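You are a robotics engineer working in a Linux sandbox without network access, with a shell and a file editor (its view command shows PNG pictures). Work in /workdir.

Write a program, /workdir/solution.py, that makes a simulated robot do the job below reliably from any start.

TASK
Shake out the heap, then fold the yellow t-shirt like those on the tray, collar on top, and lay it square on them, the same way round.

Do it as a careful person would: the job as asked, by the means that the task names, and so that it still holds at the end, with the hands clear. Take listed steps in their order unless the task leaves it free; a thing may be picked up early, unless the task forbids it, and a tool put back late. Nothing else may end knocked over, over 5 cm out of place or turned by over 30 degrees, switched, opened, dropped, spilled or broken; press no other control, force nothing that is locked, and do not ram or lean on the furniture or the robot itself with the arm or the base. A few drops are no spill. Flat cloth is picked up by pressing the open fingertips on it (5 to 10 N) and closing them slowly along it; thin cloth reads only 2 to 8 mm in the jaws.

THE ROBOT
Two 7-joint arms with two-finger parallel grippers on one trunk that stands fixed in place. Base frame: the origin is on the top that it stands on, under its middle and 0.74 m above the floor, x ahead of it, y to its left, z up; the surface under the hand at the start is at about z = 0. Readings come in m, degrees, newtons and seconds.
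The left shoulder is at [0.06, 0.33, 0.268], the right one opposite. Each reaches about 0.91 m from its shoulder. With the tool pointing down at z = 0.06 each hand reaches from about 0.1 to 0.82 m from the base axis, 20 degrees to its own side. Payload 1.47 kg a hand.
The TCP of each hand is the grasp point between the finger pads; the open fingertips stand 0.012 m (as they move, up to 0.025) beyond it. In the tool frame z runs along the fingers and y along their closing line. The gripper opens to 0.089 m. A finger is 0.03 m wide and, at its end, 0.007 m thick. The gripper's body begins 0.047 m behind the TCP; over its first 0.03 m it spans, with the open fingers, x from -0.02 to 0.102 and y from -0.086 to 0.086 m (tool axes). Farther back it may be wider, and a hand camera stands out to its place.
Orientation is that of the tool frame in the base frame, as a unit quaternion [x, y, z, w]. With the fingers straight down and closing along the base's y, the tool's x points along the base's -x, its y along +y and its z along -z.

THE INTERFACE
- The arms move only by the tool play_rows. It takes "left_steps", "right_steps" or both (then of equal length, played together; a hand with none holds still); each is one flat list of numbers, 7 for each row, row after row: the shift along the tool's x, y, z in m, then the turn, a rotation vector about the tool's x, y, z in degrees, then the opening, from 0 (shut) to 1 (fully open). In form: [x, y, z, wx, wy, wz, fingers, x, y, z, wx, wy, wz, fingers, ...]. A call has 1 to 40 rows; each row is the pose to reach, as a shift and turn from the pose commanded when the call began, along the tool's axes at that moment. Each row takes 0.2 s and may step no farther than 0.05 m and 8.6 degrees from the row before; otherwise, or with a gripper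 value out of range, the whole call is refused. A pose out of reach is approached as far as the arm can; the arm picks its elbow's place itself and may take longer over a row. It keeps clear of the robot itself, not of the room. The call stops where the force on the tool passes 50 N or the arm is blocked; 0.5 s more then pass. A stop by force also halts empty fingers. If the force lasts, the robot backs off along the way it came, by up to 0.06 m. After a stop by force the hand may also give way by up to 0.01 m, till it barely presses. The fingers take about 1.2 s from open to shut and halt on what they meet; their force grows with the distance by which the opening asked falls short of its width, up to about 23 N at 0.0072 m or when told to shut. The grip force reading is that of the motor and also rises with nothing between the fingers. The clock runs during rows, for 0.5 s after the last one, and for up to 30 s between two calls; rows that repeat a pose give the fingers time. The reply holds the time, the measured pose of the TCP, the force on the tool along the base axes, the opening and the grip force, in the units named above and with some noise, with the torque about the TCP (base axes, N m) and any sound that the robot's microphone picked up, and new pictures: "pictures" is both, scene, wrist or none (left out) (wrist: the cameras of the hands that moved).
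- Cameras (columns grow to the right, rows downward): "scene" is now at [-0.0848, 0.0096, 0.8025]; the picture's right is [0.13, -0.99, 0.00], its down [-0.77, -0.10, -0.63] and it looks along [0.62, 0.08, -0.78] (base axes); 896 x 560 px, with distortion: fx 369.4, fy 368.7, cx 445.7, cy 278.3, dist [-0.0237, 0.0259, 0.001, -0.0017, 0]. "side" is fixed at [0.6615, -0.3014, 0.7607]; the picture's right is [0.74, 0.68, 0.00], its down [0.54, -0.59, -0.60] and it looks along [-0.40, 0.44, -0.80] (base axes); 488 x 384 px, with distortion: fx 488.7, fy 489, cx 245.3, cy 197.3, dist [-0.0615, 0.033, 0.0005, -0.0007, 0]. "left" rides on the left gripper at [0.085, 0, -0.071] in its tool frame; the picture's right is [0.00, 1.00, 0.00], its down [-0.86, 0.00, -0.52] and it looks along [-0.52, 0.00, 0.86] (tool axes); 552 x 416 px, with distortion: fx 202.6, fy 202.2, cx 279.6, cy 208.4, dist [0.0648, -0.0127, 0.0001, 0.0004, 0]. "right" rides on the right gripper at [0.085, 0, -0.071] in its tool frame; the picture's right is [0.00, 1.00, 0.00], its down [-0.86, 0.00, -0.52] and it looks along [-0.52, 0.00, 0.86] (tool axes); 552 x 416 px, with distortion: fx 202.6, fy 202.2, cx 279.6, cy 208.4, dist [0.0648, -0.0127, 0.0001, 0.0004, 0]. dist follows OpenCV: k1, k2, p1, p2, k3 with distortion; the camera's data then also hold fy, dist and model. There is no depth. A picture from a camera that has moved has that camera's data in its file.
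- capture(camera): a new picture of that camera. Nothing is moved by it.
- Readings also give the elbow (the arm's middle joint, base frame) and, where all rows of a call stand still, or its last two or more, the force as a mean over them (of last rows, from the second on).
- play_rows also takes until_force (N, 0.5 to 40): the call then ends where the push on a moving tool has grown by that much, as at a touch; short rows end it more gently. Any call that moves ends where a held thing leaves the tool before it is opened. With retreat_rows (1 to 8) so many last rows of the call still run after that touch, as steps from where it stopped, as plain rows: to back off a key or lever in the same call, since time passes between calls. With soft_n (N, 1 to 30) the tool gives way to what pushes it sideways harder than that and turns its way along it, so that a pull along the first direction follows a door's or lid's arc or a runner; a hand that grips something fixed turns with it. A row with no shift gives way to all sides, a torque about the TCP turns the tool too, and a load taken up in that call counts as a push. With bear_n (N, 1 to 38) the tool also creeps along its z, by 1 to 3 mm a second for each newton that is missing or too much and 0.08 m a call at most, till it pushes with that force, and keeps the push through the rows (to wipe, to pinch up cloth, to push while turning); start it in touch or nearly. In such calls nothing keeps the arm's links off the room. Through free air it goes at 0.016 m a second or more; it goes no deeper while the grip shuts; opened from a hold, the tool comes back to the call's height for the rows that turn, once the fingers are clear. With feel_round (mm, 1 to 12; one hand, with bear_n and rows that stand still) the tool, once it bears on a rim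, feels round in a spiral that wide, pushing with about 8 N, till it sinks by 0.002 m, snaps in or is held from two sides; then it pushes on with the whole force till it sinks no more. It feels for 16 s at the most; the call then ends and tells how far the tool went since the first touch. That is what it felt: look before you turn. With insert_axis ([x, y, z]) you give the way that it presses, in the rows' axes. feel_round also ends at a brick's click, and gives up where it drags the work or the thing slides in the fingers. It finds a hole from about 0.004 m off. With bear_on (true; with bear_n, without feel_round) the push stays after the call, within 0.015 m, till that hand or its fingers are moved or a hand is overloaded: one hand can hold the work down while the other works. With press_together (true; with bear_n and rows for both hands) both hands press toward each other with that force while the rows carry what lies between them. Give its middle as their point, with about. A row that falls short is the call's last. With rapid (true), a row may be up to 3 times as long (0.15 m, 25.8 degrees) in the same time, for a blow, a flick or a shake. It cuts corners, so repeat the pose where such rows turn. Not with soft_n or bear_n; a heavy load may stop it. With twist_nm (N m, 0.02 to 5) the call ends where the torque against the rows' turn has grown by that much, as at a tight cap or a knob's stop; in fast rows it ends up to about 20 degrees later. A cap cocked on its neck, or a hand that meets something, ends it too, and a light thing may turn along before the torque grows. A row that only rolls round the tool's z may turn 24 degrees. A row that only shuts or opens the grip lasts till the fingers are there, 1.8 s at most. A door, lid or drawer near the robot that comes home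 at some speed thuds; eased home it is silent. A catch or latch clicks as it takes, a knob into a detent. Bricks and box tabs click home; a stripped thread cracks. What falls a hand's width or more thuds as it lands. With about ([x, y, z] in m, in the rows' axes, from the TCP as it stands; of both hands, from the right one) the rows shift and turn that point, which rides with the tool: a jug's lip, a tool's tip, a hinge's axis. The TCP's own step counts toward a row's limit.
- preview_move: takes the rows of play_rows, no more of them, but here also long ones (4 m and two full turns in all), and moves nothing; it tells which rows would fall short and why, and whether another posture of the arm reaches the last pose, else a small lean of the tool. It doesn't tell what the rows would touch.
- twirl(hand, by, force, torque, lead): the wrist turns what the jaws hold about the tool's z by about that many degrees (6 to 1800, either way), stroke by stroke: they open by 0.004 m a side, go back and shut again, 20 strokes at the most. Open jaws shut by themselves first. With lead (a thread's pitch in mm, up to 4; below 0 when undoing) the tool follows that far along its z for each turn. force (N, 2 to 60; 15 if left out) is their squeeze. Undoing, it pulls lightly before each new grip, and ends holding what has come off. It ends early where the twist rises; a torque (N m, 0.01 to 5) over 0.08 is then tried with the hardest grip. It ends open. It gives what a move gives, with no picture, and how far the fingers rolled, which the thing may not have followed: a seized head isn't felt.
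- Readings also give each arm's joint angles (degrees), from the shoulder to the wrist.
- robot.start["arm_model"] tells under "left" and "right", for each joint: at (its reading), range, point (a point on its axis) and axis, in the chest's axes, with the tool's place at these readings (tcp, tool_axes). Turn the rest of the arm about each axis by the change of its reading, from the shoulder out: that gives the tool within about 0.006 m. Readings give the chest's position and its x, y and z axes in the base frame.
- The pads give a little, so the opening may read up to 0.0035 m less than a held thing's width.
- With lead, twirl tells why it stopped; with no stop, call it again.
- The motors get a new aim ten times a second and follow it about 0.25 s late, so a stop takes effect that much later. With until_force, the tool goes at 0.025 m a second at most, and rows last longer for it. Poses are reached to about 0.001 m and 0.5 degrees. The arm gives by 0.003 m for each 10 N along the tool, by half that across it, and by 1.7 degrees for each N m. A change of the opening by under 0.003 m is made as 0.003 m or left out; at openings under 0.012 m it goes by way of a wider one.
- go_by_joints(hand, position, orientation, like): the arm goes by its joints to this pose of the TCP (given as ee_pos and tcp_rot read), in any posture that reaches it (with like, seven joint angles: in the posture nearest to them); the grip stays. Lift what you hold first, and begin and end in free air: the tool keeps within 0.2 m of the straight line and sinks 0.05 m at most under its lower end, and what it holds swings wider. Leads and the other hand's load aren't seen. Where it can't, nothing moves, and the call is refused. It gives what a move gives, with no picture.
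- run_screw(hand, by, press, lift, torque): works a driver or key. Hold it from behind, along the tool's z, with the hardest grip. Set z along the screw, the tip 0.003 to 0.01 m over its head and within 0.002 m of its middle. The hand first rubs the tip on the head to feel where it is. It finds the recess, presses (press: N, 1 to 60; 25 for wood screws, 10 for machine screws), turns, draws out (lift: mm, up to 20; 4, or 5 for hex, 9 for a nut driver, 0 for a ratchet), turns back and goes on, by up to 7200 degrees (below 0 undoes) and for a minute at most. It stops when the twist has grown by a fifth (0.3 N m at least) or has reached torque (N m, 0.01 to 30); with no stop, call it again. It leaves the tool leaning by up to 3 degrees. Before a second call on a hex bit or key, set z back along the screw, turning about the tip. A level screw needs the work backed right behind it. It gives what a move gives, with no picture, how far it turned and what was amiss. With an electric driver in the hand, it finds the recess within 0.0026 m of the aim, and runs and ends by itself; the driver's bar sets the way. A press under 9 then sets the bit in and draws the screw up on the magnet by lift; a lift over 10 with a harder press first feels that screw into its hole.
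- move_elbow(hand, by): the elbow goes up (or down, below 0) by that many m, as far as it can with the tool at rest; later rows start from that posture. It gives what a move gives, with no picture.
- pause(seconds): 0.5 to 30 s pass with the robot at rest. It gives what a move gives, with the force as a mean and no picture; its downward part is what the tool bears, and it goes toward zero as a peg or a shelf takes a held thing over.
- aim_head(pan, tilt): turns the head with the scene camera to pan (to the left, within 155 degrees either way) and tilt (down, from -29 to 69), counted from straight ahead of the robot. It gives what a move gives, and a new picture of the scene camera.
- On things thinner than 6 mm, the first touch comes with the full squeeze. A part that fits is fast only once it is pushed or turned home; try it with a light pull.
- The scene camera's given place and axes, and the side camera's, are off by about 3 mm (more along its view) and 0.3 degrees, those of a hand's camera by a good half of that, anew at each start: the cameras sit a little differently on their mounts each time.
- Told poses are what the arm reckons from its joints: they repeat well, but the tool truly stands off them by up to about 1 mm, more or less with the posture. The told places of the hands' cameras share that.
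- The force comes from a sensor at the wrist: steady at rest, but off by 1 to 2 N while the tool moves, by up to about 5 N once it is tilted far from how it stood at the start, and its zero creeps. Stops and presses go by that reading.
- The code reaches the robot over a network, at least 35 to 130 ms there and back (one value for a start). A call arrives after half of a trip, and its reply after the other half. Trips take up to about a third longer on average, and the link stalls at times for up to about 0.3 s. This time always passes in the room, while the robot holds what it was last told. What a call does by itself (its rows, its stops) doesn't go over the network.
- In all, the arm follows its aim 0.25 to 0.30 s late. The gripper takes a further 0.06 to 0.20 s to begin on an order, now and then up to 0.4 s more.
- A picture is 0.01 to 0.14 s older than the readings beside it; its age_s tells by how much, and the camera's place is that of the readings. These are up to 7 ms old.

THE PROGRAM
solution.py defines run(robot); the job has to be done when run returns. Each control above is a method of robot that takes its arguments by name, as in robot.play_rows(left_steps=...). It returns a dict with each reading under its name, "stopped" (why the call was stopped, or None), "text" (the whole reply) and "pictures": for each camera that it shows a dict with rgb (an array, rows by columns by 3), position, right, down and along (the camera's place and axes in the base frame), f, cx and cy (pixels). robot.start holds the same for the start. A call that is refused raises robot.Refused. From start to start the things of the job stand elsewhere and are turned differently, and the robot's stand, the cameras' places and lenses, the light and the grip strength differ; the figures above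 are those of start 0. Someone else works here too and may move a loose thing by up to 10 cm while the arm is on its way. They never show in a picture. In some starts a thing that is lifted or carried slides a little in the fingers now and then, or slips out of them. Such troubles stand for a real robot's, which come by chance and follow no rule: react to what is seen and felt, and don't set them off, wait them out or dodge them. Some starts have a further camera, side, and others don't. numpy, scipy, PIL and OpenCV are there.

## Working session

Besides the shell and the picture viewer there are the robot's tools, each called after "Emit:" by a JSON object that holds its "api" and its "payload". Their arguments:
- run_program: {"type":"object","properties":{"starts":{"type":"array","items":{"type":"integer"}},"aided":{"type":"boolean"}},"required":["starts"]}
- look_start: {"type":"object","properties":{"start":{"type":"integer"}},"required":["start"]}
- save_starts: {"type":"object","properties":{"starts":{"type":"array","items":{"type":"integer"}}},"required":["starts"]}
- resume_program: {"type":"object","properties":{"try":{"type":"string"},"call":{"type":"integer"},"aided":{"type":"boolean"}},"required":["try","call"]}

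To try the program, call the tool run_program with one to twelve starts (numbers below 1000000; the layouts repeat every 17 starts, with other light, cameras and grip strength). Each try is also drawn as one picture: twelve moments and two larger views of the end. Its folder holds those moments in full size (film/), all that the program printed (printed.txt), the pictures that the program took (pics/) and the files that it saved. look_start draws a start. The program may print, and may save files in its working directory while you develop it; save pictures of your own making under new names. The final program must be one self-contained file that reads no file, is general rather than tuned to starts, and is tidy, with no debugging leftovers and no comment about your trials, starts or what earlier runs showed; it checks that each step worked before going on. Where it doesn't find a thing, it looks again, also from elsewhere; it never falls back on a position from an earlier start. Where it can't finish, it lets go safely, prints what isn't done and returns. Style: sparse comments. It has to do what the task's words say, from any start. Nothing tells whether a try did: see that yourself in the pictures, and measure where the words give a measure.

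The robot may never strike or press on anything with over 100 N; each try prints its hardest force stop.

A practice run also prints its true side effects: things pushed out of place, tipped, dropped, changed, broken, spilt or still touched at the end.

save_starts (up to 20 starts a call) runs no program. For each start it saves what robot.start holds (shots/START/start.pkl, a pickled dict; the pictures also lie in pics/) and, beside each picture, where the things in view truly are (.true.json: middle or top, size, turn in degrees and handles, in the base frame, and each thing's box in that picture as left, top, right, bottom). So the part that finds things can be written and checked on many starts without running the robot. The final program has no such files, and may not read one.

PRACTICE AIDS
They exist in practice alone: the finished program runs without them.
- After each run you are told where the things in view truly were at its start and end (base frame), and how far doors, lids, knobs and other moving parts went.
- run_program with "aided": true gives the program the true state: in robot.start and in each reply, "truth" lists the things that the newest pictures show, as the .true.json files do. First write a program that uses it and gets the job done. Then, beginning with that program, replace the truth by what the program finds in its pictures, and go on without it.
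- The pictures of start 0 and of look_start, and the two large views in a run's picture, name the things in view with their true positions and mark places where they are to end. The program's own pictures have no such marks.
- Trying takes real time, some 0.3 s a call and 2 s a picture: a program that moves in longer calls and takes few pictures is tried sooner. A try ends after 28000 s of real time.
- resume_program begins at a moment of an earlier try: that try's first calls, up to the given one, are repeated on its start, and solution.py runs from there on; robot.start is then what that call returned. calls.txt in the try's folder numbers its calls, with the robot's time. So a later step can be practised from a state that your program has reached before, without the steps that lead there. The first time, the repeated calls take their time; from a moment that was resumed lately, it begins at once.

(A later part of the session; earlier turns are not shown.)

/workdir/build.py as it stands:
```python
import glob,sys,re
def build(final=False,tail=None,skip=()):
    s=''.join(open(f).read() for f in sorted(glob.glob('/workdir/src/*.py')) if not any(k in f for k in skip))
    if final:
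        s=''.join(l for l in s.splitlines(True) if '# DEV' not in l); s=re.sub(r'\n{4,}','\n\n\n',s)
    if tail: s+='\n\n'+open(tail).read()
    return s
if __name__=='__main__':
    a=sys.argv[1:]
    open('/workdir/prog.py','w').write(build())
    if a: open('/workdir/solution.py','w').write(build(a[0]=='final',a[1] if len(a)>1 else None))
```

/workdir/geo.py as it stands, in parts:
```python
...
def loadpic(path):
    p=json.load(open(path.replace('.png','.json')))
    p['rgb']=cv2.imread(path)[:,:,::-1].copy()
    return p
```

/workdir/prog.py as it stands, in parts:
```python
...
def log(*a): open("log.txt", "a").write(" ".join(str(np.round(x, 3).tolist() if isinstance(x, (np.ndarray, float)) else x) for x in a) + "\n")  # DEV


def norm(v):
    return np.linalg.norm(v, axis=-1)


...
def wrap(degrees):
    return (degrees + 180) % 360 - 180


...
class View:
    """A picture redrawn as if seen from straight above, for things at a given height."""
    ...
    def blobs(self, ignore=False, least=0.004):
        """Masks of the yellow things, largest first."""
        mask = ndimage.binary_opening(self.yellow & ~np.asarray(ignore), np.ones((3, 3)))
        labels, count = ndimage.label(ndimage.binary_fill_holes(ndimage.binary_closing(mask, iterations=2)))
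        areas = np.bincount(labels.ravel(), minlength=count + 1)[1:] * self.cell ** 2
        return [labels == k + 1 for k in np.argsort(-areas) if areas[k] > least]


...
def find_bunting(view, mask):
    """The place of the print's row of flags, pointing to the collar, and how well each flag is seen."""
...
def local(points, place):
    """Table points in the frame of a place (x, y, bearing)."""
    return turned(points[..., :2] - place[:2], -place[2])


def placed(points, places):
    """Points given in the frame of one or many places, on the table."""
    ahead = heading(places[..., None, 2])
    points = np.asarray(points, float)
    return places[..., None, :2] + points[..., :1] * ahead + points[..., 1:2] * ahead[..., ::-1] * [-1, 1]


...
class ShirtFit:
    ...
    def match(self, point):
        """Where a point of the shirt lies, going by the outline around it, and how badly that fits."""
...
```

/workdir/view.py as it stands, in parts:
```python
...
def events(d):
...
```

View /workdir/pics/t1.png

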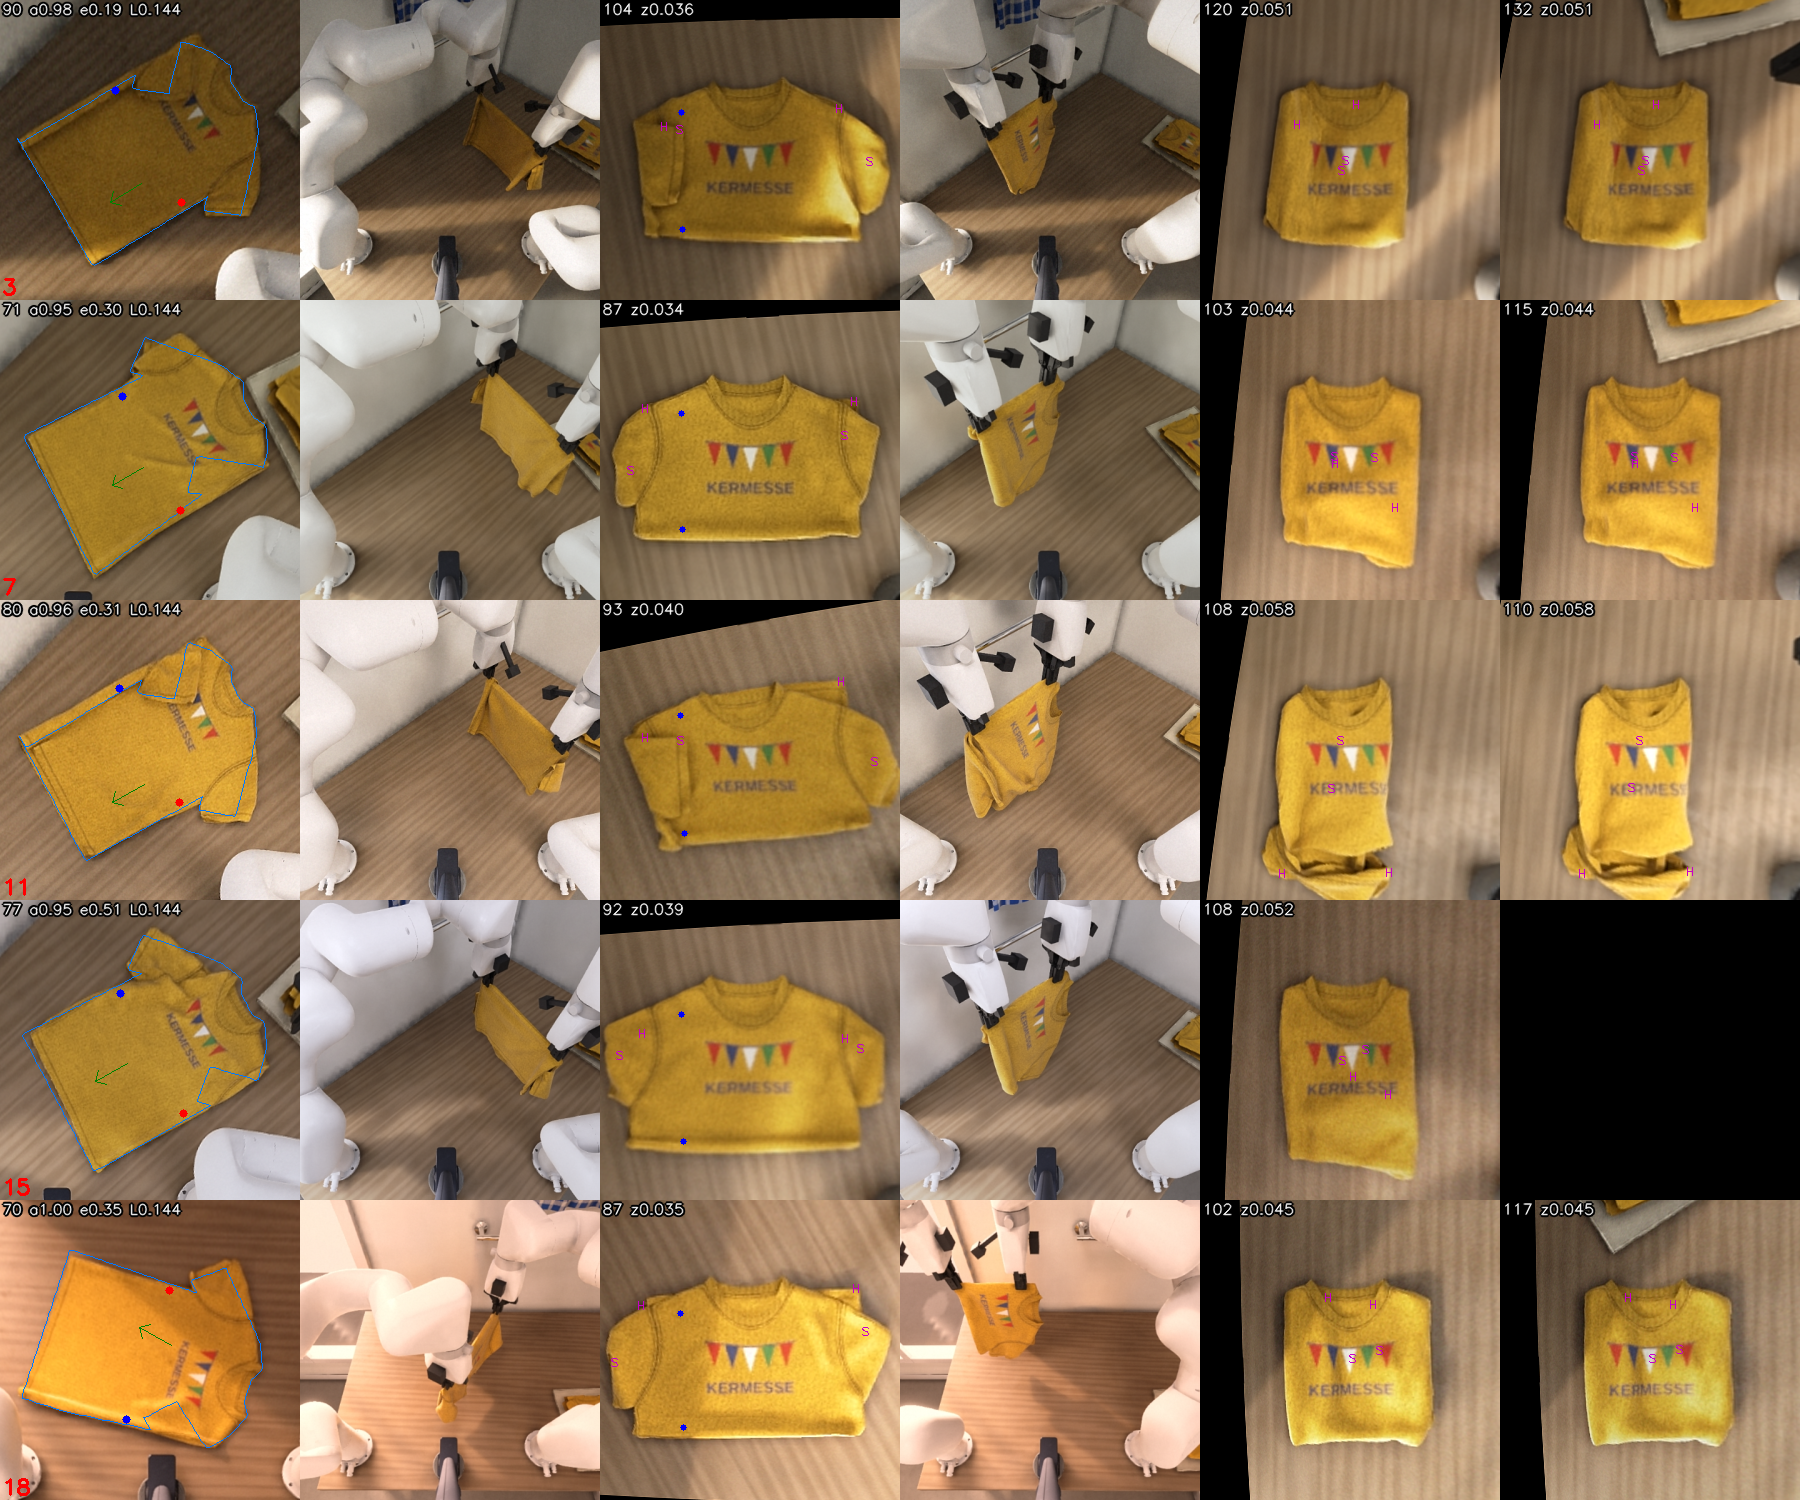

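View /workdir/pics/t.png

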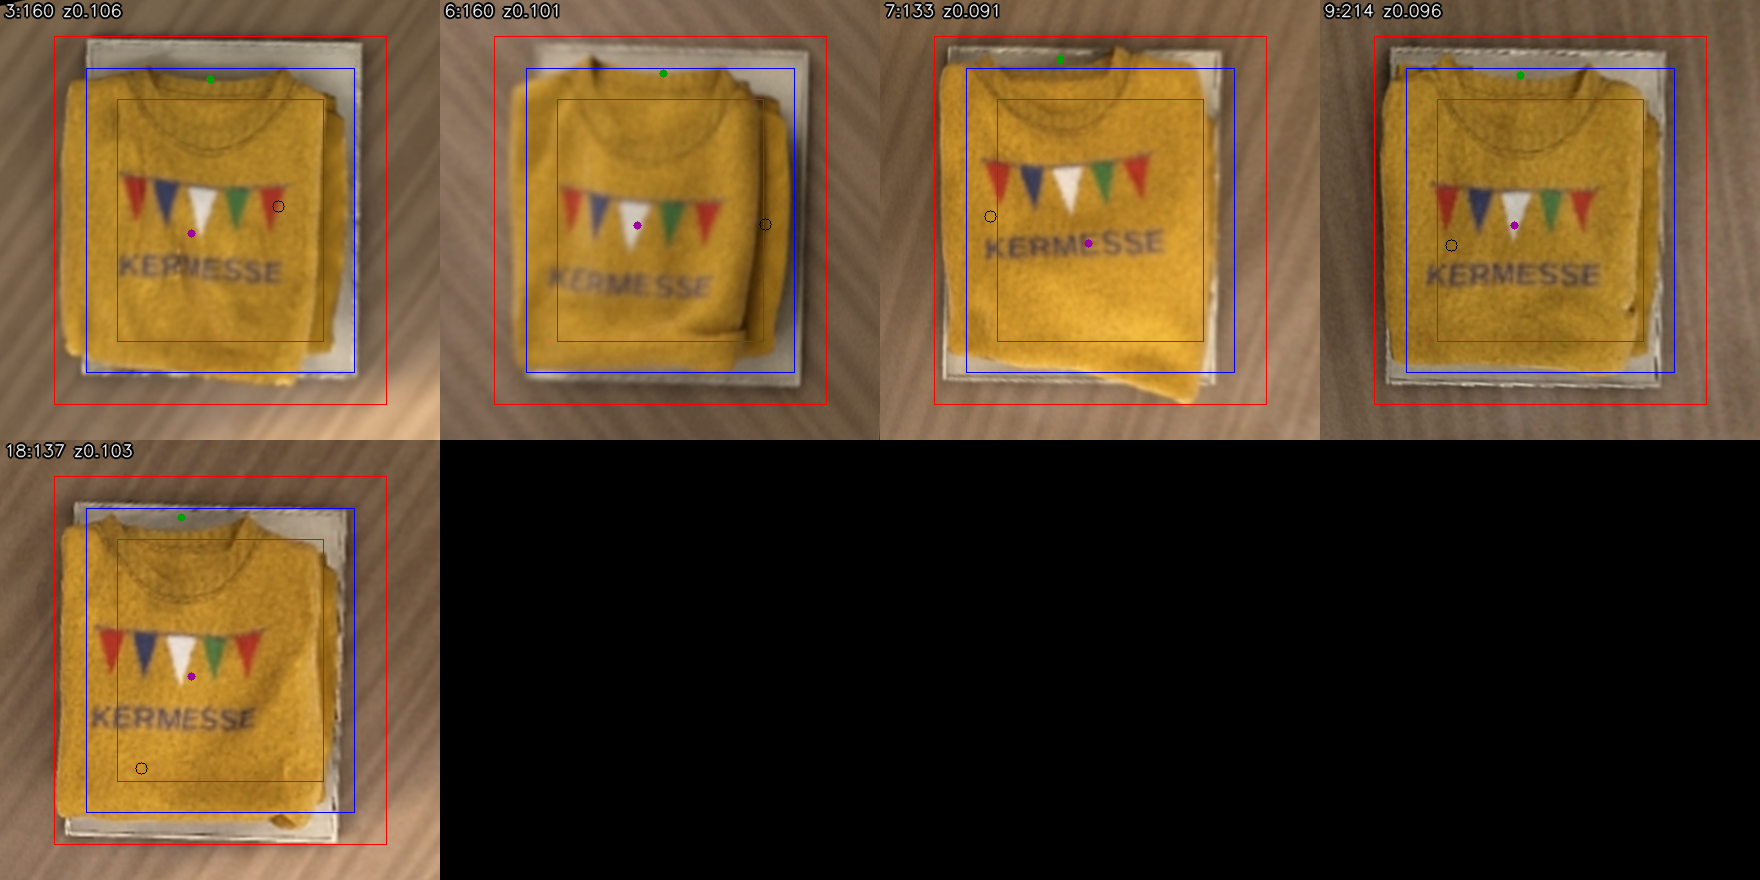

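```bash
cd /workdir && cat > widths.py <<'E'
import sys,re,glob
for d in sorted(glob.glob(f'runs/{sys.argv[1]}_start*'),key=lambda d:int(d.split('start')[1])):
    L=open(d+'/log.txt').read().split('\n'); out=[]; kind=None
    for i,l in enumerate(L):
        if l.startswith('step'): kind=l[5:]
        if l.startswith('oblong'): kind='tuck' if float(l.split('size')[1].split()[1])>0.28 else 'pile'
        if l.startswith('carry') and kind in('waist','tuck','pile','side'):
            hands=re.findall(r"'(\w)\w+'",l); w={h:[] for h in hands}
            for m in L[i+1:i+60]:
                if m.startswith(('carry','cloth')): break
                q=re.match(r'    (\w) \S+ \[.*?, .*?, (.*?)\].* w (\S+)',m)
                if q and q.group(1) in w and float(q.group(3))<0.02: w[q.group(1)].append(float(q.group(3))*1000)
            out.append(kind+' '+' / '.join('%.1f>%.1f'%(w[h][0],w[h][-1]) if w[h] else '-' for h in hands))
    print(d.split('start')[1],' | '.join(out[-4:]))
E
python3 widths.py 025; python3 widths.py 022; python3 widths.py 024;  python3 widths.py 023
```

```text
3 side 4.0>4.0 / 4.0>4.0 | waist 4.0>4.0 / 4.0>3.0 | tuck 7.0>7.0 / 6.0>6.0 | pile 7.0>0.0 / 7.0>7.0
6 side 3.0>3.0 / 3.0>3.0 | waist 4.0>4.0 / 5.0>5.0 | tuck 6.0>6.0 / 6.0>3.0 | pile 7.0>6.0 / 4.0>5.0
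7 side 3.0>3.0 / 4.0>4.0 | waist 4.0>4.0 / 4.0>4.0 | tuck 5.0>4.0 / 4.0>4.0 | pile 6.0>5.0 / 6.0>5.0
9 side 3.0>3.0 / 5.0>4.0 | waist 4.0>3.0 / 4.0>4.0 | tuck 6.0>5.0 / 5.0>4.0 | pile 6.0>8.0 / 6.0>4.0
11 side 4.0>4.0 / 4.0>4.0 | waist 4.0>4.0 / 3.0>2.0 | tuck 4.0>4.0 / 3.0>3.0
15 side 3.0>3.0 / 3.0>3.0 | waist 4.0>4.0 / 4.0>4.0 | tuck 4.0>3.0 / 6.0>5.0
18 side 6.0>4.0 / 4.0>4.0 | waist 4.0>4.0 / 4.0>4.0 | tuck 6.0>6.0 / 6.0>5.0 | pile 7.0>5.0 / 8.0>7.0
22 side 4.0>4.0 / 4.0>4.0 | waist 6.0>3.0 / 4.0>4.0 | tuck 6.0>5.0 / 2.0>2.0
25 side 4.0>4.0 / 5.0>5.0 | side 4.0>4.0 / 5.0>4.0 | waist 6.0>4.0 / 4.0>4.0 | tuck 7.0>5.0 / 2.0>2.0
33 side 4.0>4.0 / 5.0>5.0 | side 5.0>3.0 / 4.0>4.0 | side 7.0>6.0 / 4.0>4.0 | side 4.0>4.0 / 4.0>3.0
0 side 5.0>4.0 / 4.0>4.0 | side 4.0>3.0 / 6.0>4.0 | pile 5.0>4.0 / 2.0>2.0 | pile 6.0>5.0 / 3.0>3.0
1 side 4.0>4.0 / 6.0>6.0 | side 7.0>6.0 / 5.0>5.0 | side 3.0>3.0 / 3.0>3.0 | pile 6.0>5.0 / 3.0>3.0
2 side 4.0>3.0 / 5.0>5.0 | pile 6.0>6.0 / 4.0>4.0
4 side 3.0>3.0 / 4.0>4.0 | side 4.0>4.0 / 2.0>2.0 | pile 5.0>3.0 / 5.0>4.0
5 side 3.0>3.0 / 6.0>5.0 | pile 2.0>2.0 / 4.0>3.0
8 side 5.0>4.0 / 4.0>4.0 | side 6.0>4.0 / 4.0>4.0
10 side 4.0>4.0 / 4.0>3.0 | side 4.0>4.0 / 3.0>3.0 | pile 4.0>4.0 / 4.0>4.0
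13 side 4.0>4.0 / 4.0>4.0 | pile 5.0>4.0 / 4.0>3.0
14 side 4.0>4.0 / 6.0>5.0 | pile 2.0>2.0 / 5.0>4.0
16 side 3.0>3.0 / 3.0>3.0 | side 3.0>3.0 / 3.0>3.0
2 tuck 6.0>6.0 / 4.0>4.0 | pile 8.0>7.0 / 4.0>4.0
2 tuck 6.0>6.0 / 6.0>5.0 | pile 7.0>7.0 / 7.0>6.0
```

```bash
cd /workdir && cat view.py; python3 view.py 025 25 && cp pics/t.png pics/t1.png && python3 view.py 025 33
```

```text
"""view.py RUN starts... : one row per start of the looks, with the grips"""
import sys,glob,re,ast,cv2,numpy as np,os
from geo import *
from prog import folded,along_outline,SHIRT
def events(d):
    pics=sorted(f for f in glob.glob(d+'/pics/*.png') if not os.path.basename(f).startswith('000'))
    calls=[l for l in open(d+'/calls.txt') if 'capture' in l or 'aim_head' in l]
    calls=calls[len(calls)-len(pics):]
    num={f:l.split()[0] for f,l in zip(pics,calls)}
    pics=[f for f,l in zip(pics,calls) if 'capture' in l]
    ev=[];k=0
    for l in open(d+'/log.txt'):
        if l.startswith('  picture'):
            if k<len(pics): ev.append({'f':pics[k],'l':[l],'n':num[pics[k]]})
            k+=1
        elif ev: ev[-1]['l'].append(l)
    return ev
def tile(e,S=300,half=0.36):
    L=e['l']; g=lambda k:[l for l in L if l.startswith(k)]
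    c=ast.literal_eval(re.search(r'\[.*?\]',g('cloth')[-1]).group()); res=2*half/S
    o=ortho(loadpic(e['f']),c[0]-half,c[0]+half,c[1]-half,c[1]+half,res,0.005)[:S,:S,::-1].copy()
    px=lambda p:np.c_[(c[1]+half-np.atleast_2d(p)[:,1])/res,(c[0]+half-np.atleast_2d(p)[:,0])/res].round().astype(np.int32)
    t='a'+g('cloth')[-1].split('area ')[1][:4]
    for l in g('fit'):
        m=re.match(r'fit (\[.*?\]) ([\d.]+)',l)
        if m:
            t+=' e'+m.group(2)[:4]
            if float(m.group(2))<1: cv2.polylines(o,[px(folded(along_outline(SHIRT,200),np.array(eval(m.group(1)))))],1,(255,120,0),1)
    for l in g('carry')[:1]:
        m=re.match(r'carry (\(.*?\)) from (\[\[.*?\]\]) to (\[.*?\]) travel (\S+)',l); p=np.array(eval(m.group(2))); pl=eval(m.group(3)); t+=' L'+m.group(4)[1:]
        for h,q in zip(eval(m.group(1)),p): cv2.circle(o,px(q)[0],4,(255,0,0) if h=='left' else (0,0,255),-1)
        a=np.array(pl[:2]); cv2.arrowedLine(o,px(a-0.08*np.array([np.cos(np.radians(pl[2])),np.sin(np.radians(pl[2]))]))[0],px(a)[0],(0,130,0),1,tipLength=0.3)
    cv2.putText(o,e['n']+' '+t,(2,14),0,0.48,(0,0,0),3,cv2.LINE_AA); cv2.putText(o,e['n']+' '+t,(2,14),0,0.48,(255,255,255),1,cv2.LINE_AA)
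    return o
if __name__=='__main__':
    rows=[]; N=int(os.environ.get('N',9)); A=int(os.environ.get('A',0)); S=min(300,1800//N)
    for n in sys.argv[2:]:
        ev=events(f'runs/{sys.argv[1]}_start{n}'); T=[]
        for i,e in enumerate(ev):
            if any(l.startswith('cloth') for l in e['l']):
                o=tile(e,S); rest=[l for x in ev[i:] for l in x['l']]; nxt=[j for j,l in enumerate(rest) if l.startswith('cloth')]+[len(rest)]*2
                sb=[l for l in rest[:nxt[1]] if l.startswith('setback')]
                cv2.putText(o,str(n)+' '+(sb[0][8:45].strip() if sb else ''),(2,S-5),0,0.42,(0,0,255),1,cv2.LINE_AA); T.append(o)
        T=T[A:] if A>=0 else T[-N:]
        while T:
            r=T[:N]; T=T[N:] if os.environ.get('W') else []
            rows.append(np.hstack(r+[np.zeros((S,S,3),np.uint8)]*(N-len(r))))
    cv2.imwrite('pics/t.png',np.vstack(rows))
```

```bash
cd /workdir && N=8 W=1 python3 view.py 025 25 33
```

```text
(no output)
```

View /workdir/pics/t.png

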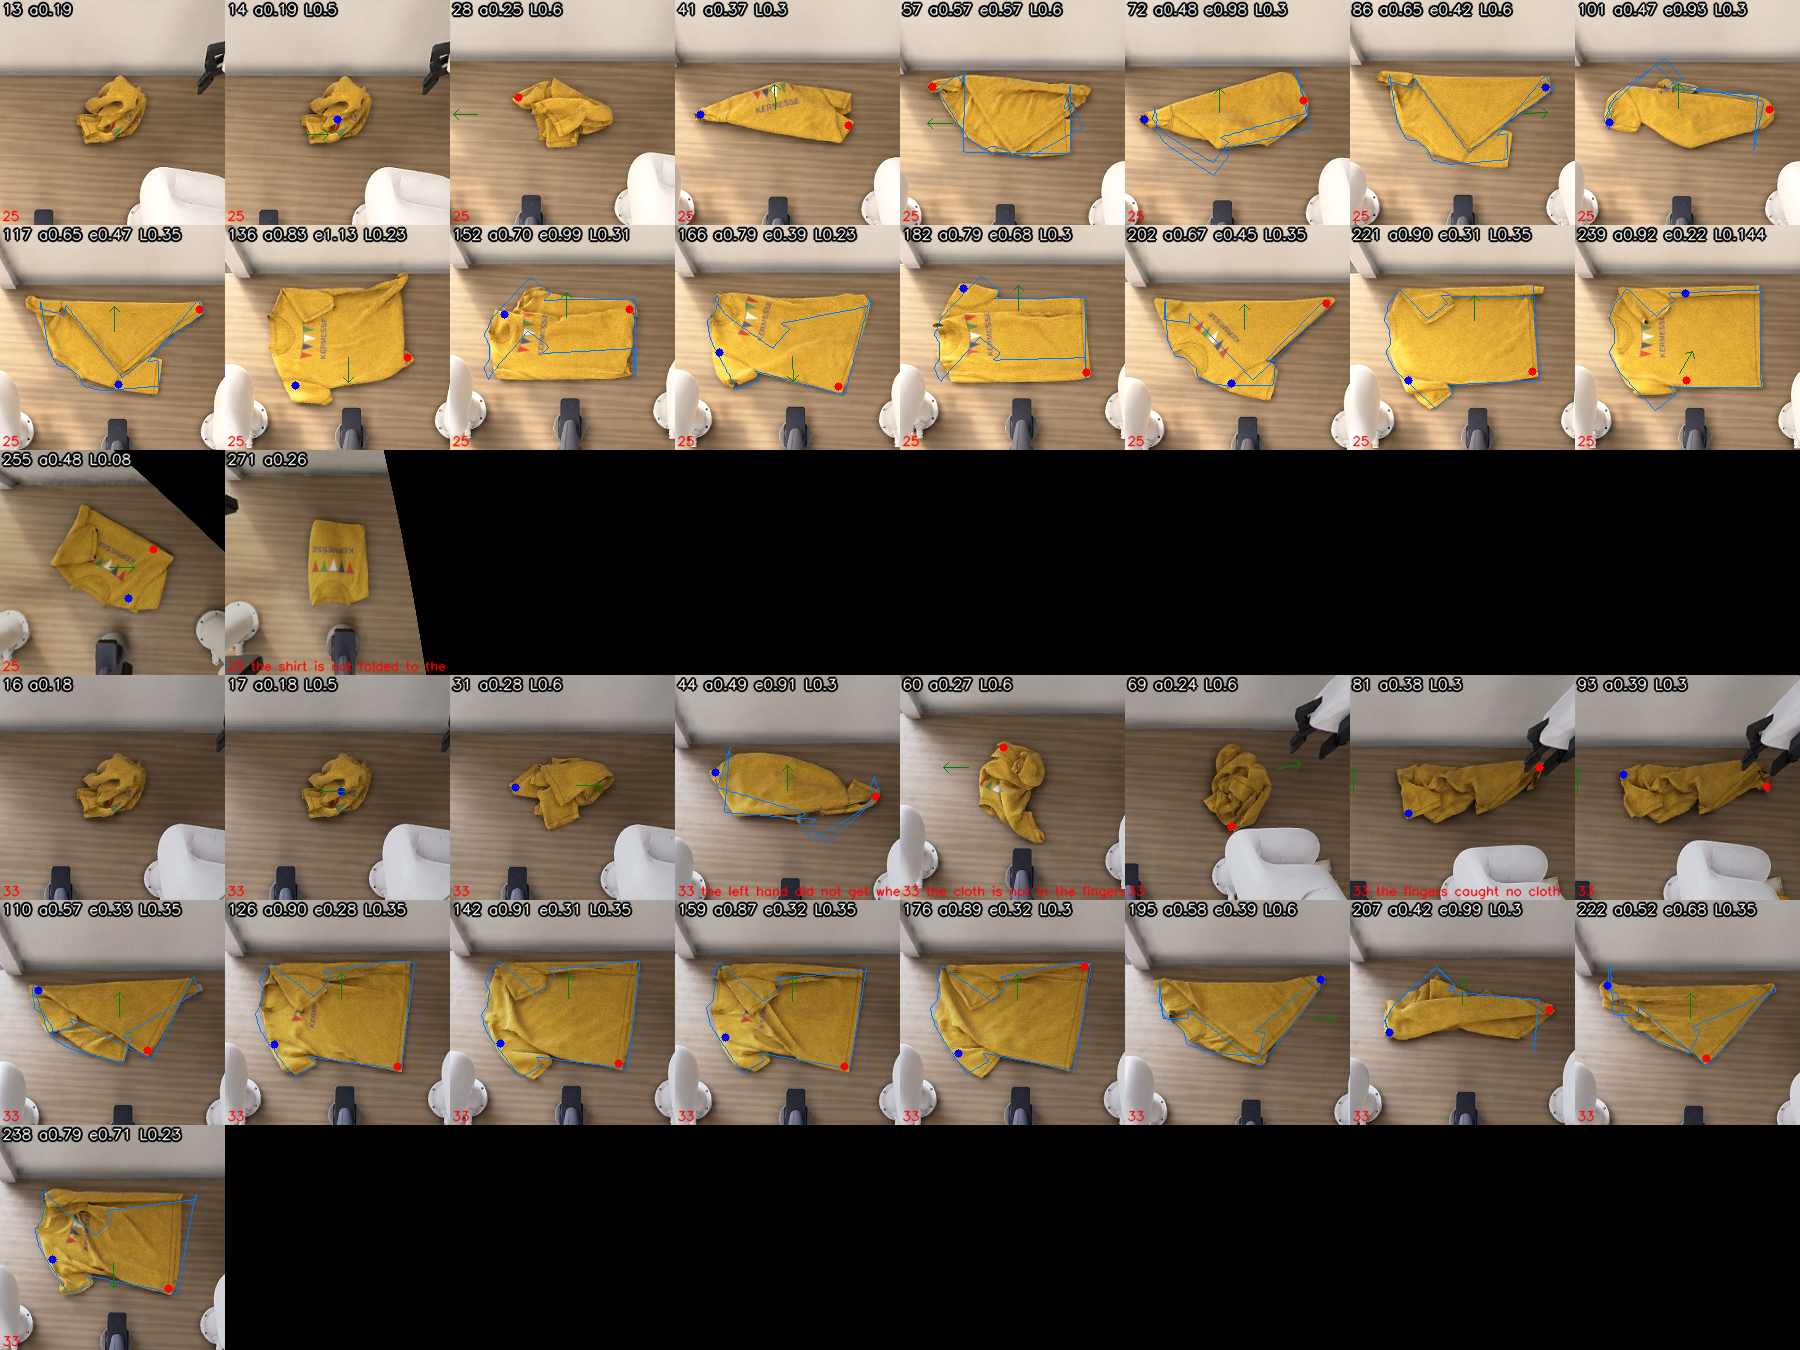

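```bash
cd /workdir && python3 late.py 025 22 25 9 6; grep -n -A45 "^step waist" runs/025_start22/log.txt | cut -c1-200 | tail -42
```

```text
139-    r 201.3 [0.226, 0.039, 0.078] [0, 12, 0] F [0.0, 0.2, -0.2] w 0.038 [-13, -26, 86, 144, 23, 37, 54] 
140-  travel 623.6
141-    r 203.8 [0.226, 0.039, 0.078] [0, 12, 0] F [-0.2, 0.1, -0.3] w 0.038 [66, -2, 5, 144, -19, 36, 86] 
142-  picture scene [('yellow', [[0.213, -0.193, 0.002], [0.51, -0.207, 0.008], [0.407, 0.163, 0.011], [0.156, 0.162, 0.001]], [0.386, 0.266, 0.002], 0.85, 0.028, [0.363, 0.049, 0.004], None)]
143-  new cloth 0.0
144-    l 205.2 [0.497, 0.037, 0.008] [180, 12, 0] F [0.1, 0.5, 1.1] w 0.038 [27, 24, 8, 125, -25, 24, -125] 
145-    r 205.2 [0.228, 0.039, 0.009] [-1, 0, 0] F [-0.1, 0.5, 0.3] w 0.038 [61, 10, 4, 142, -1, 28, 67] 
146-    l 212.4 [0.5, 0.037, 0.006] [180, 12, 0] F [-0.1, 0.8, 6.3] w 0.006 [27, 24, 8, 124, -25, 24, -124] 
147-    r 212.4 [0.228, 0.041, 0.004] [0, 0, 0] F [0.5, 0.8, 5.8] w 0.004 [61, 11, 4, 143, -2, 26, 67] 
148-    l 217.0 [0.318, 0.166, 0.277] [-135, 0, 0] F [-0.5, 0.1, -0.3] w 0.005 [29, -34, 3, 136, 2, 79, -105] 
149-    r 217.0 [0.127, -0.024, 0.277] [45, 0, -1] F [0.2, 0.7, -0.6] w 0.004 [80, -32, -2, 134, -1, 78, 34] 
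150-    l 218.8 [0.329, 0.177, 0.277] [-135, 0, 0] F [-0.2, 0.0, -0.1] w 0.003 [28, -34, 1, 135, 1, 78, -106] 
151-    r 218.8 [0.117, -0.035, 0.277] [45, 0, 0] F [0.3, 0.6, -0.2] w 0.004 [80, -35, -1, 136, 0, 79, 35] 
152-  picture scene [('yellow', [[0.128, -0.068, 0.058], [0.345, 0.117, 0.048], [0.248, 0.121, 0.169], [0.106, -0.064, 0.122]], [0.224, 0.094, 0.053], 0.13, 0.287, [0.217, 0.068, 0.171], None)]
153-    l 222.7 [0.499, -0.005, 0.015] [-135, 12, 0] F [0.3, 0.3, 2.0] w 0.003 [33, 26, 6, 119, -22, 28, -78] 
154-    r 222.7 [0.297, -0.206, 0.016] [45, -12, 0] F [-0.6, 0.9, 0.3] w 0.004 [70, -9, -48, 159, -4, 38, -18] 
155-    l 224.3 [0.499, -0.005, 0.016] [-135, 12, 0] F [0.5, -0.1, 1.3] w 0.031 [33, 26, 6, 119, -22, 28, -78] 
156-    r 224.3 [0.297, -0.206, 0.016] [45, -12, 0] F [-0.3, 0.6, 0.2] w 0.031 [70, -10, -48, 159, -4, 38, -18] 
157-    l 225.4 [0.499, -0.005, 0.086] [-136, 23, 6] F [0.7, 0.4, 2.0] w 0.031 [43, 17, 0, 120, -37, 34, -63] 
158-    r 225.4 [0.297, -0.207, 0.087] [44, -8, 9] F [-0.4, 0.7, -0.5] w 0.031 [59, -34, -44, 162, -15, 50, -12] 
159-  travel 0.1
160-    r 229.1 [0.267, -0.365, 0.28] [-10, 0, 0] F [-0.1, 0.7, -0.7] w 0.031 [27, -60, -21, 145, -18, 94, 25] 
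161-    r 230.6 [0.266, -0.366, 0.281] [-10, 0, 0] F [-0.3, 0.1, 0.0] w 0.031 [-10, -55, 0, 146, 0, 89, 0] 
162-  travel 0.8
163-    l 235.6 [0.323, -0.033, 0.329] [-40, 0, -12] F [0.5, 0.6, 0.0] w 0.089 [48, -14, 2, 114, 8, 71, 7] 
164-  picture left [('yellow', [[0.138, -0.079, 0.007], [0.37, 0.118, 0.001], [0.356, 0.012, 0.013], [0.172, -0.128, 0.012]], [0.259, 0.062, 0.016], 0.43, 0.031, [0.326, -0.039, 0.009], None), ('folde
165-cloth [0.319, -0.046] area 0.476 bunting [0.315, -0.021, 134.562] [1.13100004196167, 1.1430000066757202, 1.1540000438690186, 1.1260000467300415, 1.121000051498413]
166-oblong [0.327, -0.033, 136.668] size 0.237 0.351 bulge 0.018 off 0.017 skew 4.212
167-carry ('left', 'right') from [[0.2, -0.057], [0.329, -0.179]] to [0.344, 0.009, -75.25] travel -0.08 cost 2.817 28.214
168-  travel 2.9
169-    l 251.7 [0.199, -0.056, 0.08] [-43, 9, -8] F [0.2, 0.4, 0.8] w 0.038 [46, -6, 26, 150, -7, 26, 35] 
170-    r 251.7 [0.33, -0.18, 0.078] [136, -17, 16] F [-0.7, 1.2, -0.8] w 0.038 [54, -11, -39, 149, 17, 53, -132] 
171-    l 253.0 [0.199, -0.056, 0.08] [-43, 9, -8] F [0.3, 0.1, 0.4] w 0.038 [68, -6, 4, 150, -12, 26, 39] 
172-    r 254.6 [0.33, -0.18, 0.078] [136, -17, 16] F [-0.8, 1.1, -1.0] w 0.038 [15, -8, 0, 149, 25, 55, -138] 
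173-  picture scene [('yellow', [[0.138, -0.079, 0.007], [0.37, 0.118, 0.001], [0.356, 0.012, 0.013], [0.172, -0.128, 0.012]], [0.259, 0.062, 0.016], 0.43, 0.031, [0.326, -0.039, 0.009], None)]
174-  new cloth 0.0
175-    l 255.7 [0.201, -0.058, 0.01] [-43, 9, -8] F [0.6, 0.6, 0.8] w 0.038 [67, 8, 2, 150, -25, 13, 50] 
176-    r 255.7 [0.329, -0.179, 0.011] [137, -18, 17] F [-0.7, 1.0, 0.5] w 0.038 [16, 4, 0, 150, 31, 43, -146] 
177-    l 262.5 [0.202, -0.06, 0.007] [-43, 9, -8] F [0.1, 0.1, 6.7] w 0.006 [67, 8, 2, 150, -26, 12, 51] 
178-    r 262.5 [0.33, -0.177, 0.008] [137, -17, 17] F [0.4, 2.4, 8.5] w 0.002 [16, 4, 1, 151, 32, 42, -147] 
179-    l 267.9 [0.239, 0.064, 0.387] [15, 23, -6] F [1.0, 0.2, 1.0] w 0.005 [46, -45, 14, 130, -6, 77, 73] 
180-    r 267.9 [0.411, 0.109, 0.385] [-165, 17, 17] F [-0.9, 0.2, -1.8] w 0.002 [29, -4, 23, 100, -1, 60, -142] 
```

View /workdir/pics/t.png

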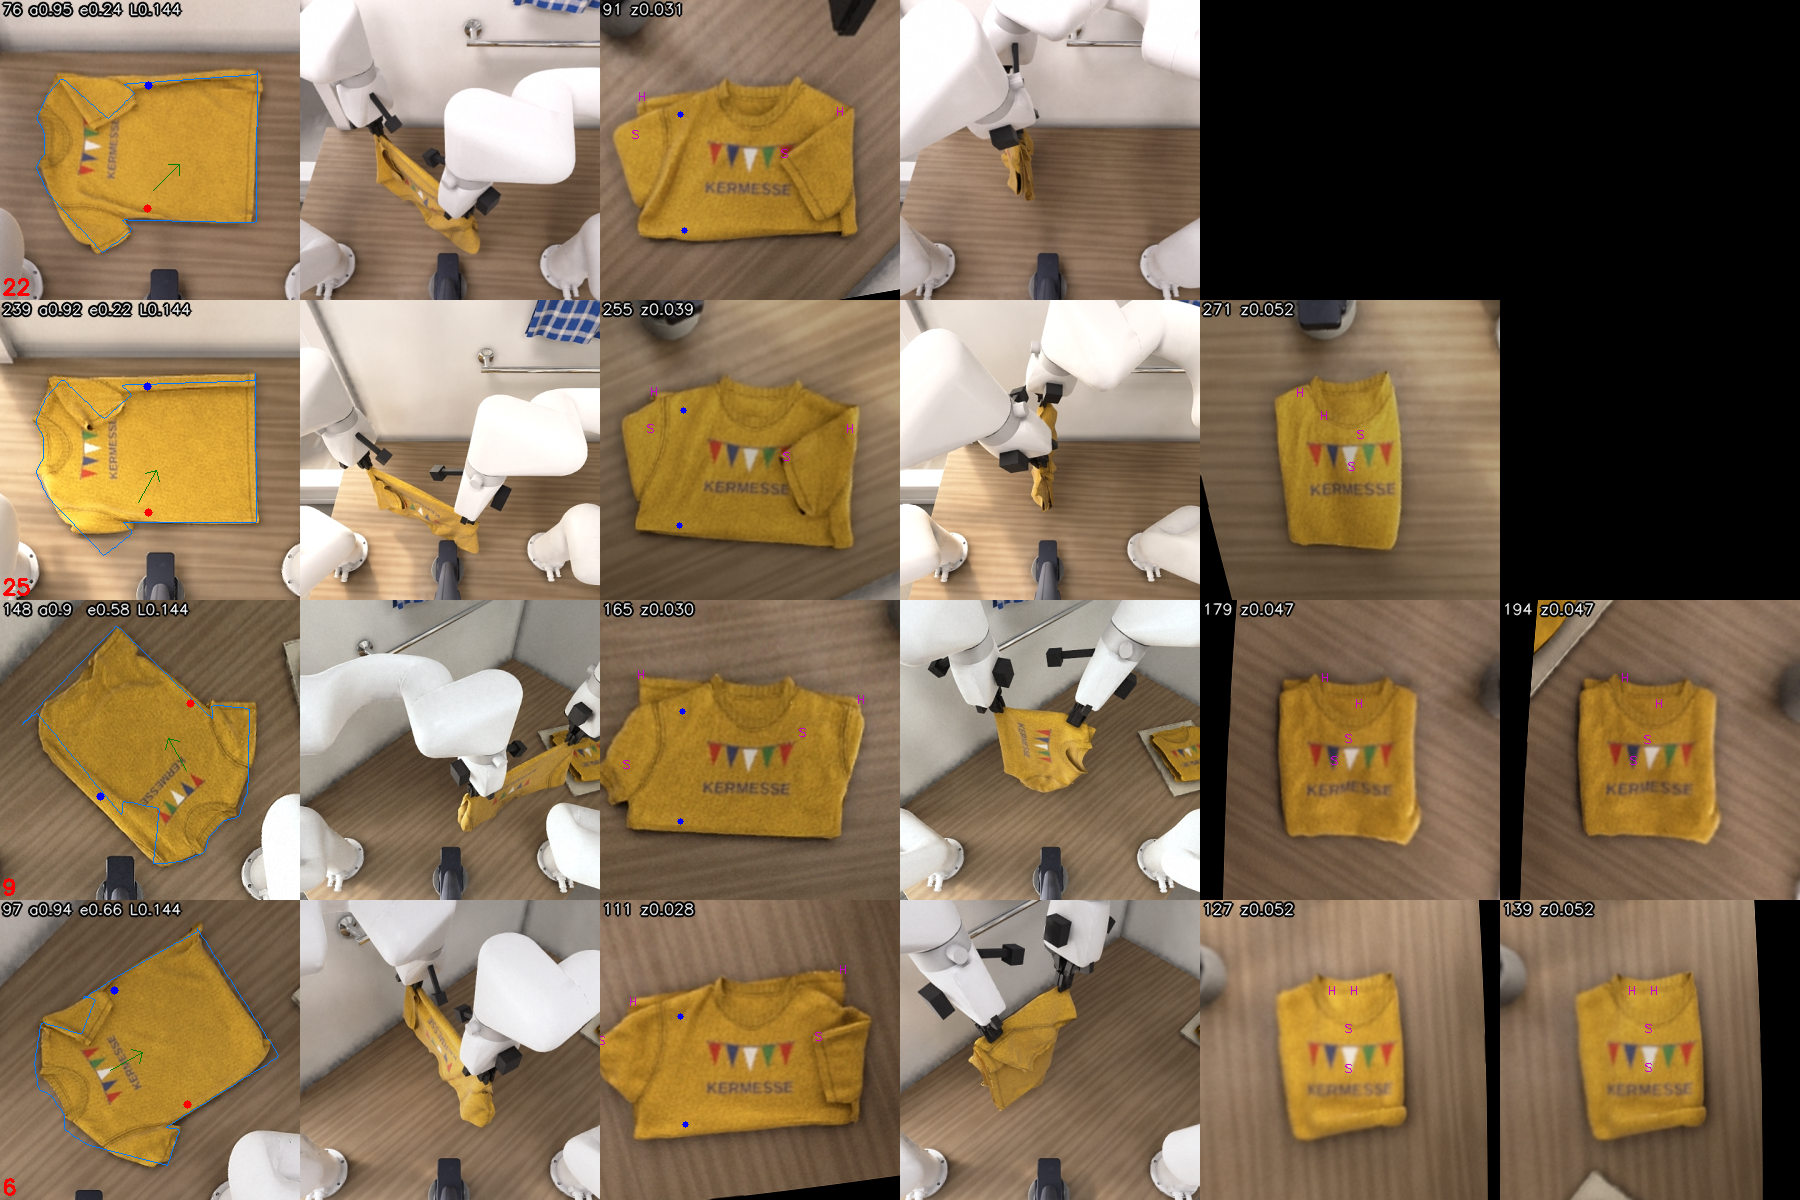

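```bash
cd /workdir && cat > land.py <<'E'
"""land.py RUN.. : edges of each tucked packet in the frame of its release (ahead = +)"""
import sys,re,glob,numpy as np
from prog import *
from geo import loadpic
from view import events
for run in sys.argv[1:]:
  for d in sorted(glob.glob(f'runs/{run}_start*'),key=lambda d:int(d.split('start')[1])):
    ev=events(d); last=None; prev=None
    for e in ev:
        for l in e['l']:
            if l.startswith(('oblong','stacked')) and last is not None:
                pts,pl,side,extra=last; last=None; onp=l.startswith('stacked')
                p=loadpic(e['f']); p={x:np.array(v) if isinstance(v,list) else v for x,v in p.items()}
                c=placed([[-0.1,0]],pl)[0]; h=0.049*onp
                v=View(p,c,0.3,h+0.016); m=min(v.blobs(),key=lambda m:norm(v.points[m].mean(0)-c)); q=local(v.points[m],pl)
                mid=q[np.abs(q[:,1])<0.06]
                v2=View(p,c,0.3,h+0.036); b=find_bunting(v2,min(v2.blobs(),key=lambda m:norm(v2.points[m].mean(0)-c)))[0]
                y=[t for t in eval(e['l'][0].split(' ',4)[4]) if t[0]=='yellow']
                tr=('true c %s neck %s z %.3f'%(local(np.array(y[0][5]),pl).round(3),local(np.array(y[0][2]),pl).round(3),y[0][4]-h)) if y else ''
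                print(d[5:],'pile ' if onp else 'table','side %+d'%side,'far %.3f near %.3f'%tuple(np.percentile(mid[:,0],[0.5,99.5])),'print',local(b,pl).round(3),'%.0f'%wrap(b[2]-pl[2]+90*side),'along',np.percentile(q[:,1],[0.3,99.7]).round(3),tr,extra)
            if l.startswith('cloth'): prev=np.array(eval(re.search(r'bunting (\[.*?\])',l).group(1)))
            if l.startswith('carry'):
                m=re.match(r'carry (\(.*?\)) from (\[\[.*?\]\]) to (\[.*?\]) travel (\S+)',l); pts=np.array(eval(m.group(2)))
                last=None
                if len(pts)==2 and float(m.group(4))>-0.13:
                    g=local(pts,prev); last=pts,np.array(eval(m.group(3))),int(np.sign(g[0,1])),'grips '+str(g.round(3).tolist())
E
python3 build.py; python3 land.py 023 024 025
```

```text
023_start2 table side +1 far -0.054 near 0.220 print [ 0.121 -0.193] -40 along [-0.287  0.074] true c [-0.09  -0.001] neck [-0.086 -0.14 ] z 0.044 grips [[0.058, 0.1], [-0.127, 0.101]]
023_start2 table side +1 far -0.054 near 0.222 print [ 0.142 -0.158] 10 along [-0.286  0.065] true c [-0.081 -0.002] neck [-0.074 -0.138] z 0.042 grips [[0.057, 0.088], [-0.13, 0.089]]
024_start2 table side +1 far -0.062 near 0.303 print [ 0.137 -0.121] 5 along [-0.238  0.062] true c [-0.089 -0.004] neck [-0.086 -0.13 ] z 0.038 grips [[0.056, 0.101], [-0.119, 0.096]]
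025_start3 table side +1 far -0.179 near 0.030 print [-0.089 -0.033] 2 along [-0.133  0.11 ] true c [-0.077 -0.002] neck [-0.088 -0.128] z 0.051 grips [[0.058, 0.105], [-0.121, 0.104]]
025_start3 pile  side +1 far -0.195 near 0.020 print [-0.09  -0.028] -5 along [-0.12   0.118] true c [-0.081  0.003] neck [-0.095 -0.12 ] z 0.057 grips [[0.057, 0.103], [-0.119, 0.103]]
025_start6 table side +1 far -0.171 near 0.013 print [-0.096 -0.025] -6 along [-0.136  0.099] true c [-0.08 -0.01] neck [-0.113 -0.13 ] z 0.052 grips [[0.053, 0.108], [-0.114, 0.1]]
025_start6 pile  side +1 far -0.205 near 0.012 print [-0.091 -0.026] -4 along [-0.136  0.1  ] true c [-0.085 -0.012] neck [-0.102 -0.135] z 0.052 grips [[0.051, 0.099], [-0.119, 0.083]]
025_start7 table side +1 far -0.189 near 0.017 print [-0.083 -0.031] -0 along [-0.136  0.142] true c [-0.098  0.021] neck [-0.086 -0.13 ] z 0.044 grips [[0.057, 0.105], [-0.122, 0.104]]
025_start7 pile  side +1 far -0.195 near 0.021 print [-0.076 -0.032] 2 along [-0.126  0.138] true c [-0.097  0.022] neck [-0.072 -0.125] z 0.042 grips [[0.064, 0.089], [-0.122, 0.091]]
025_start9 table side +1 far -0.186 near 0.017 print [-0.09  -0.027] -2 along [-0.134  0.114] true c [-0.089 -0.007] neck [-0.096 -0.124] z 0.047 grips [[0.06, 0.104], [-0.108, 0.108]]
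025_start9 pile  side +1 far -0.198 near 0.020 print [-0.083 -0.024] -1 along [-0.129  0.108] true c [-0.086 -0.005] neck [-0.089 -0.125] z 0.047 grips [[0.061, 0.099], [-0.112, 0.097]]
025_start15 table side +1 far -0.184 near 0.019 print [-0.085 -0.037] -2 along [-0.143  0.146] true c [-0.092  0.022] neck [-0.086 -0.14 ] z 0.052 grips [[0.056, 0.106], [-0.139, 0.103]]
025_start18 table side +1 far -0.206 near 0.016 print [-0.082 -0.037] -2 along [-0.138  0.1  ] true c [-0.094 -0.008] neck [-0.084 -0.134] z 0.045 grips [[0.056, 0.107], [-0.118, 0.103]]
025_start18 pile  side +1 far -0.198 near 0.019 print [-0.073 -0.02 ] -0 along [-0.119  0.115] true c [-0.085  0.   ] neck [-0.074 -0.127] z 0.054 grips [[0.056, 0.091], [-0.123, 0.081]]
025_start25 table side +1 far -0.172 near 0.010 print [-0.098 -0.032] -4 along [-0.142  0.119] true c [-0.088 -0.008] neck [-0.108 -0.139] z 0.052 grips [[0.061, 0.103], [-0.115, 0.108]]
```

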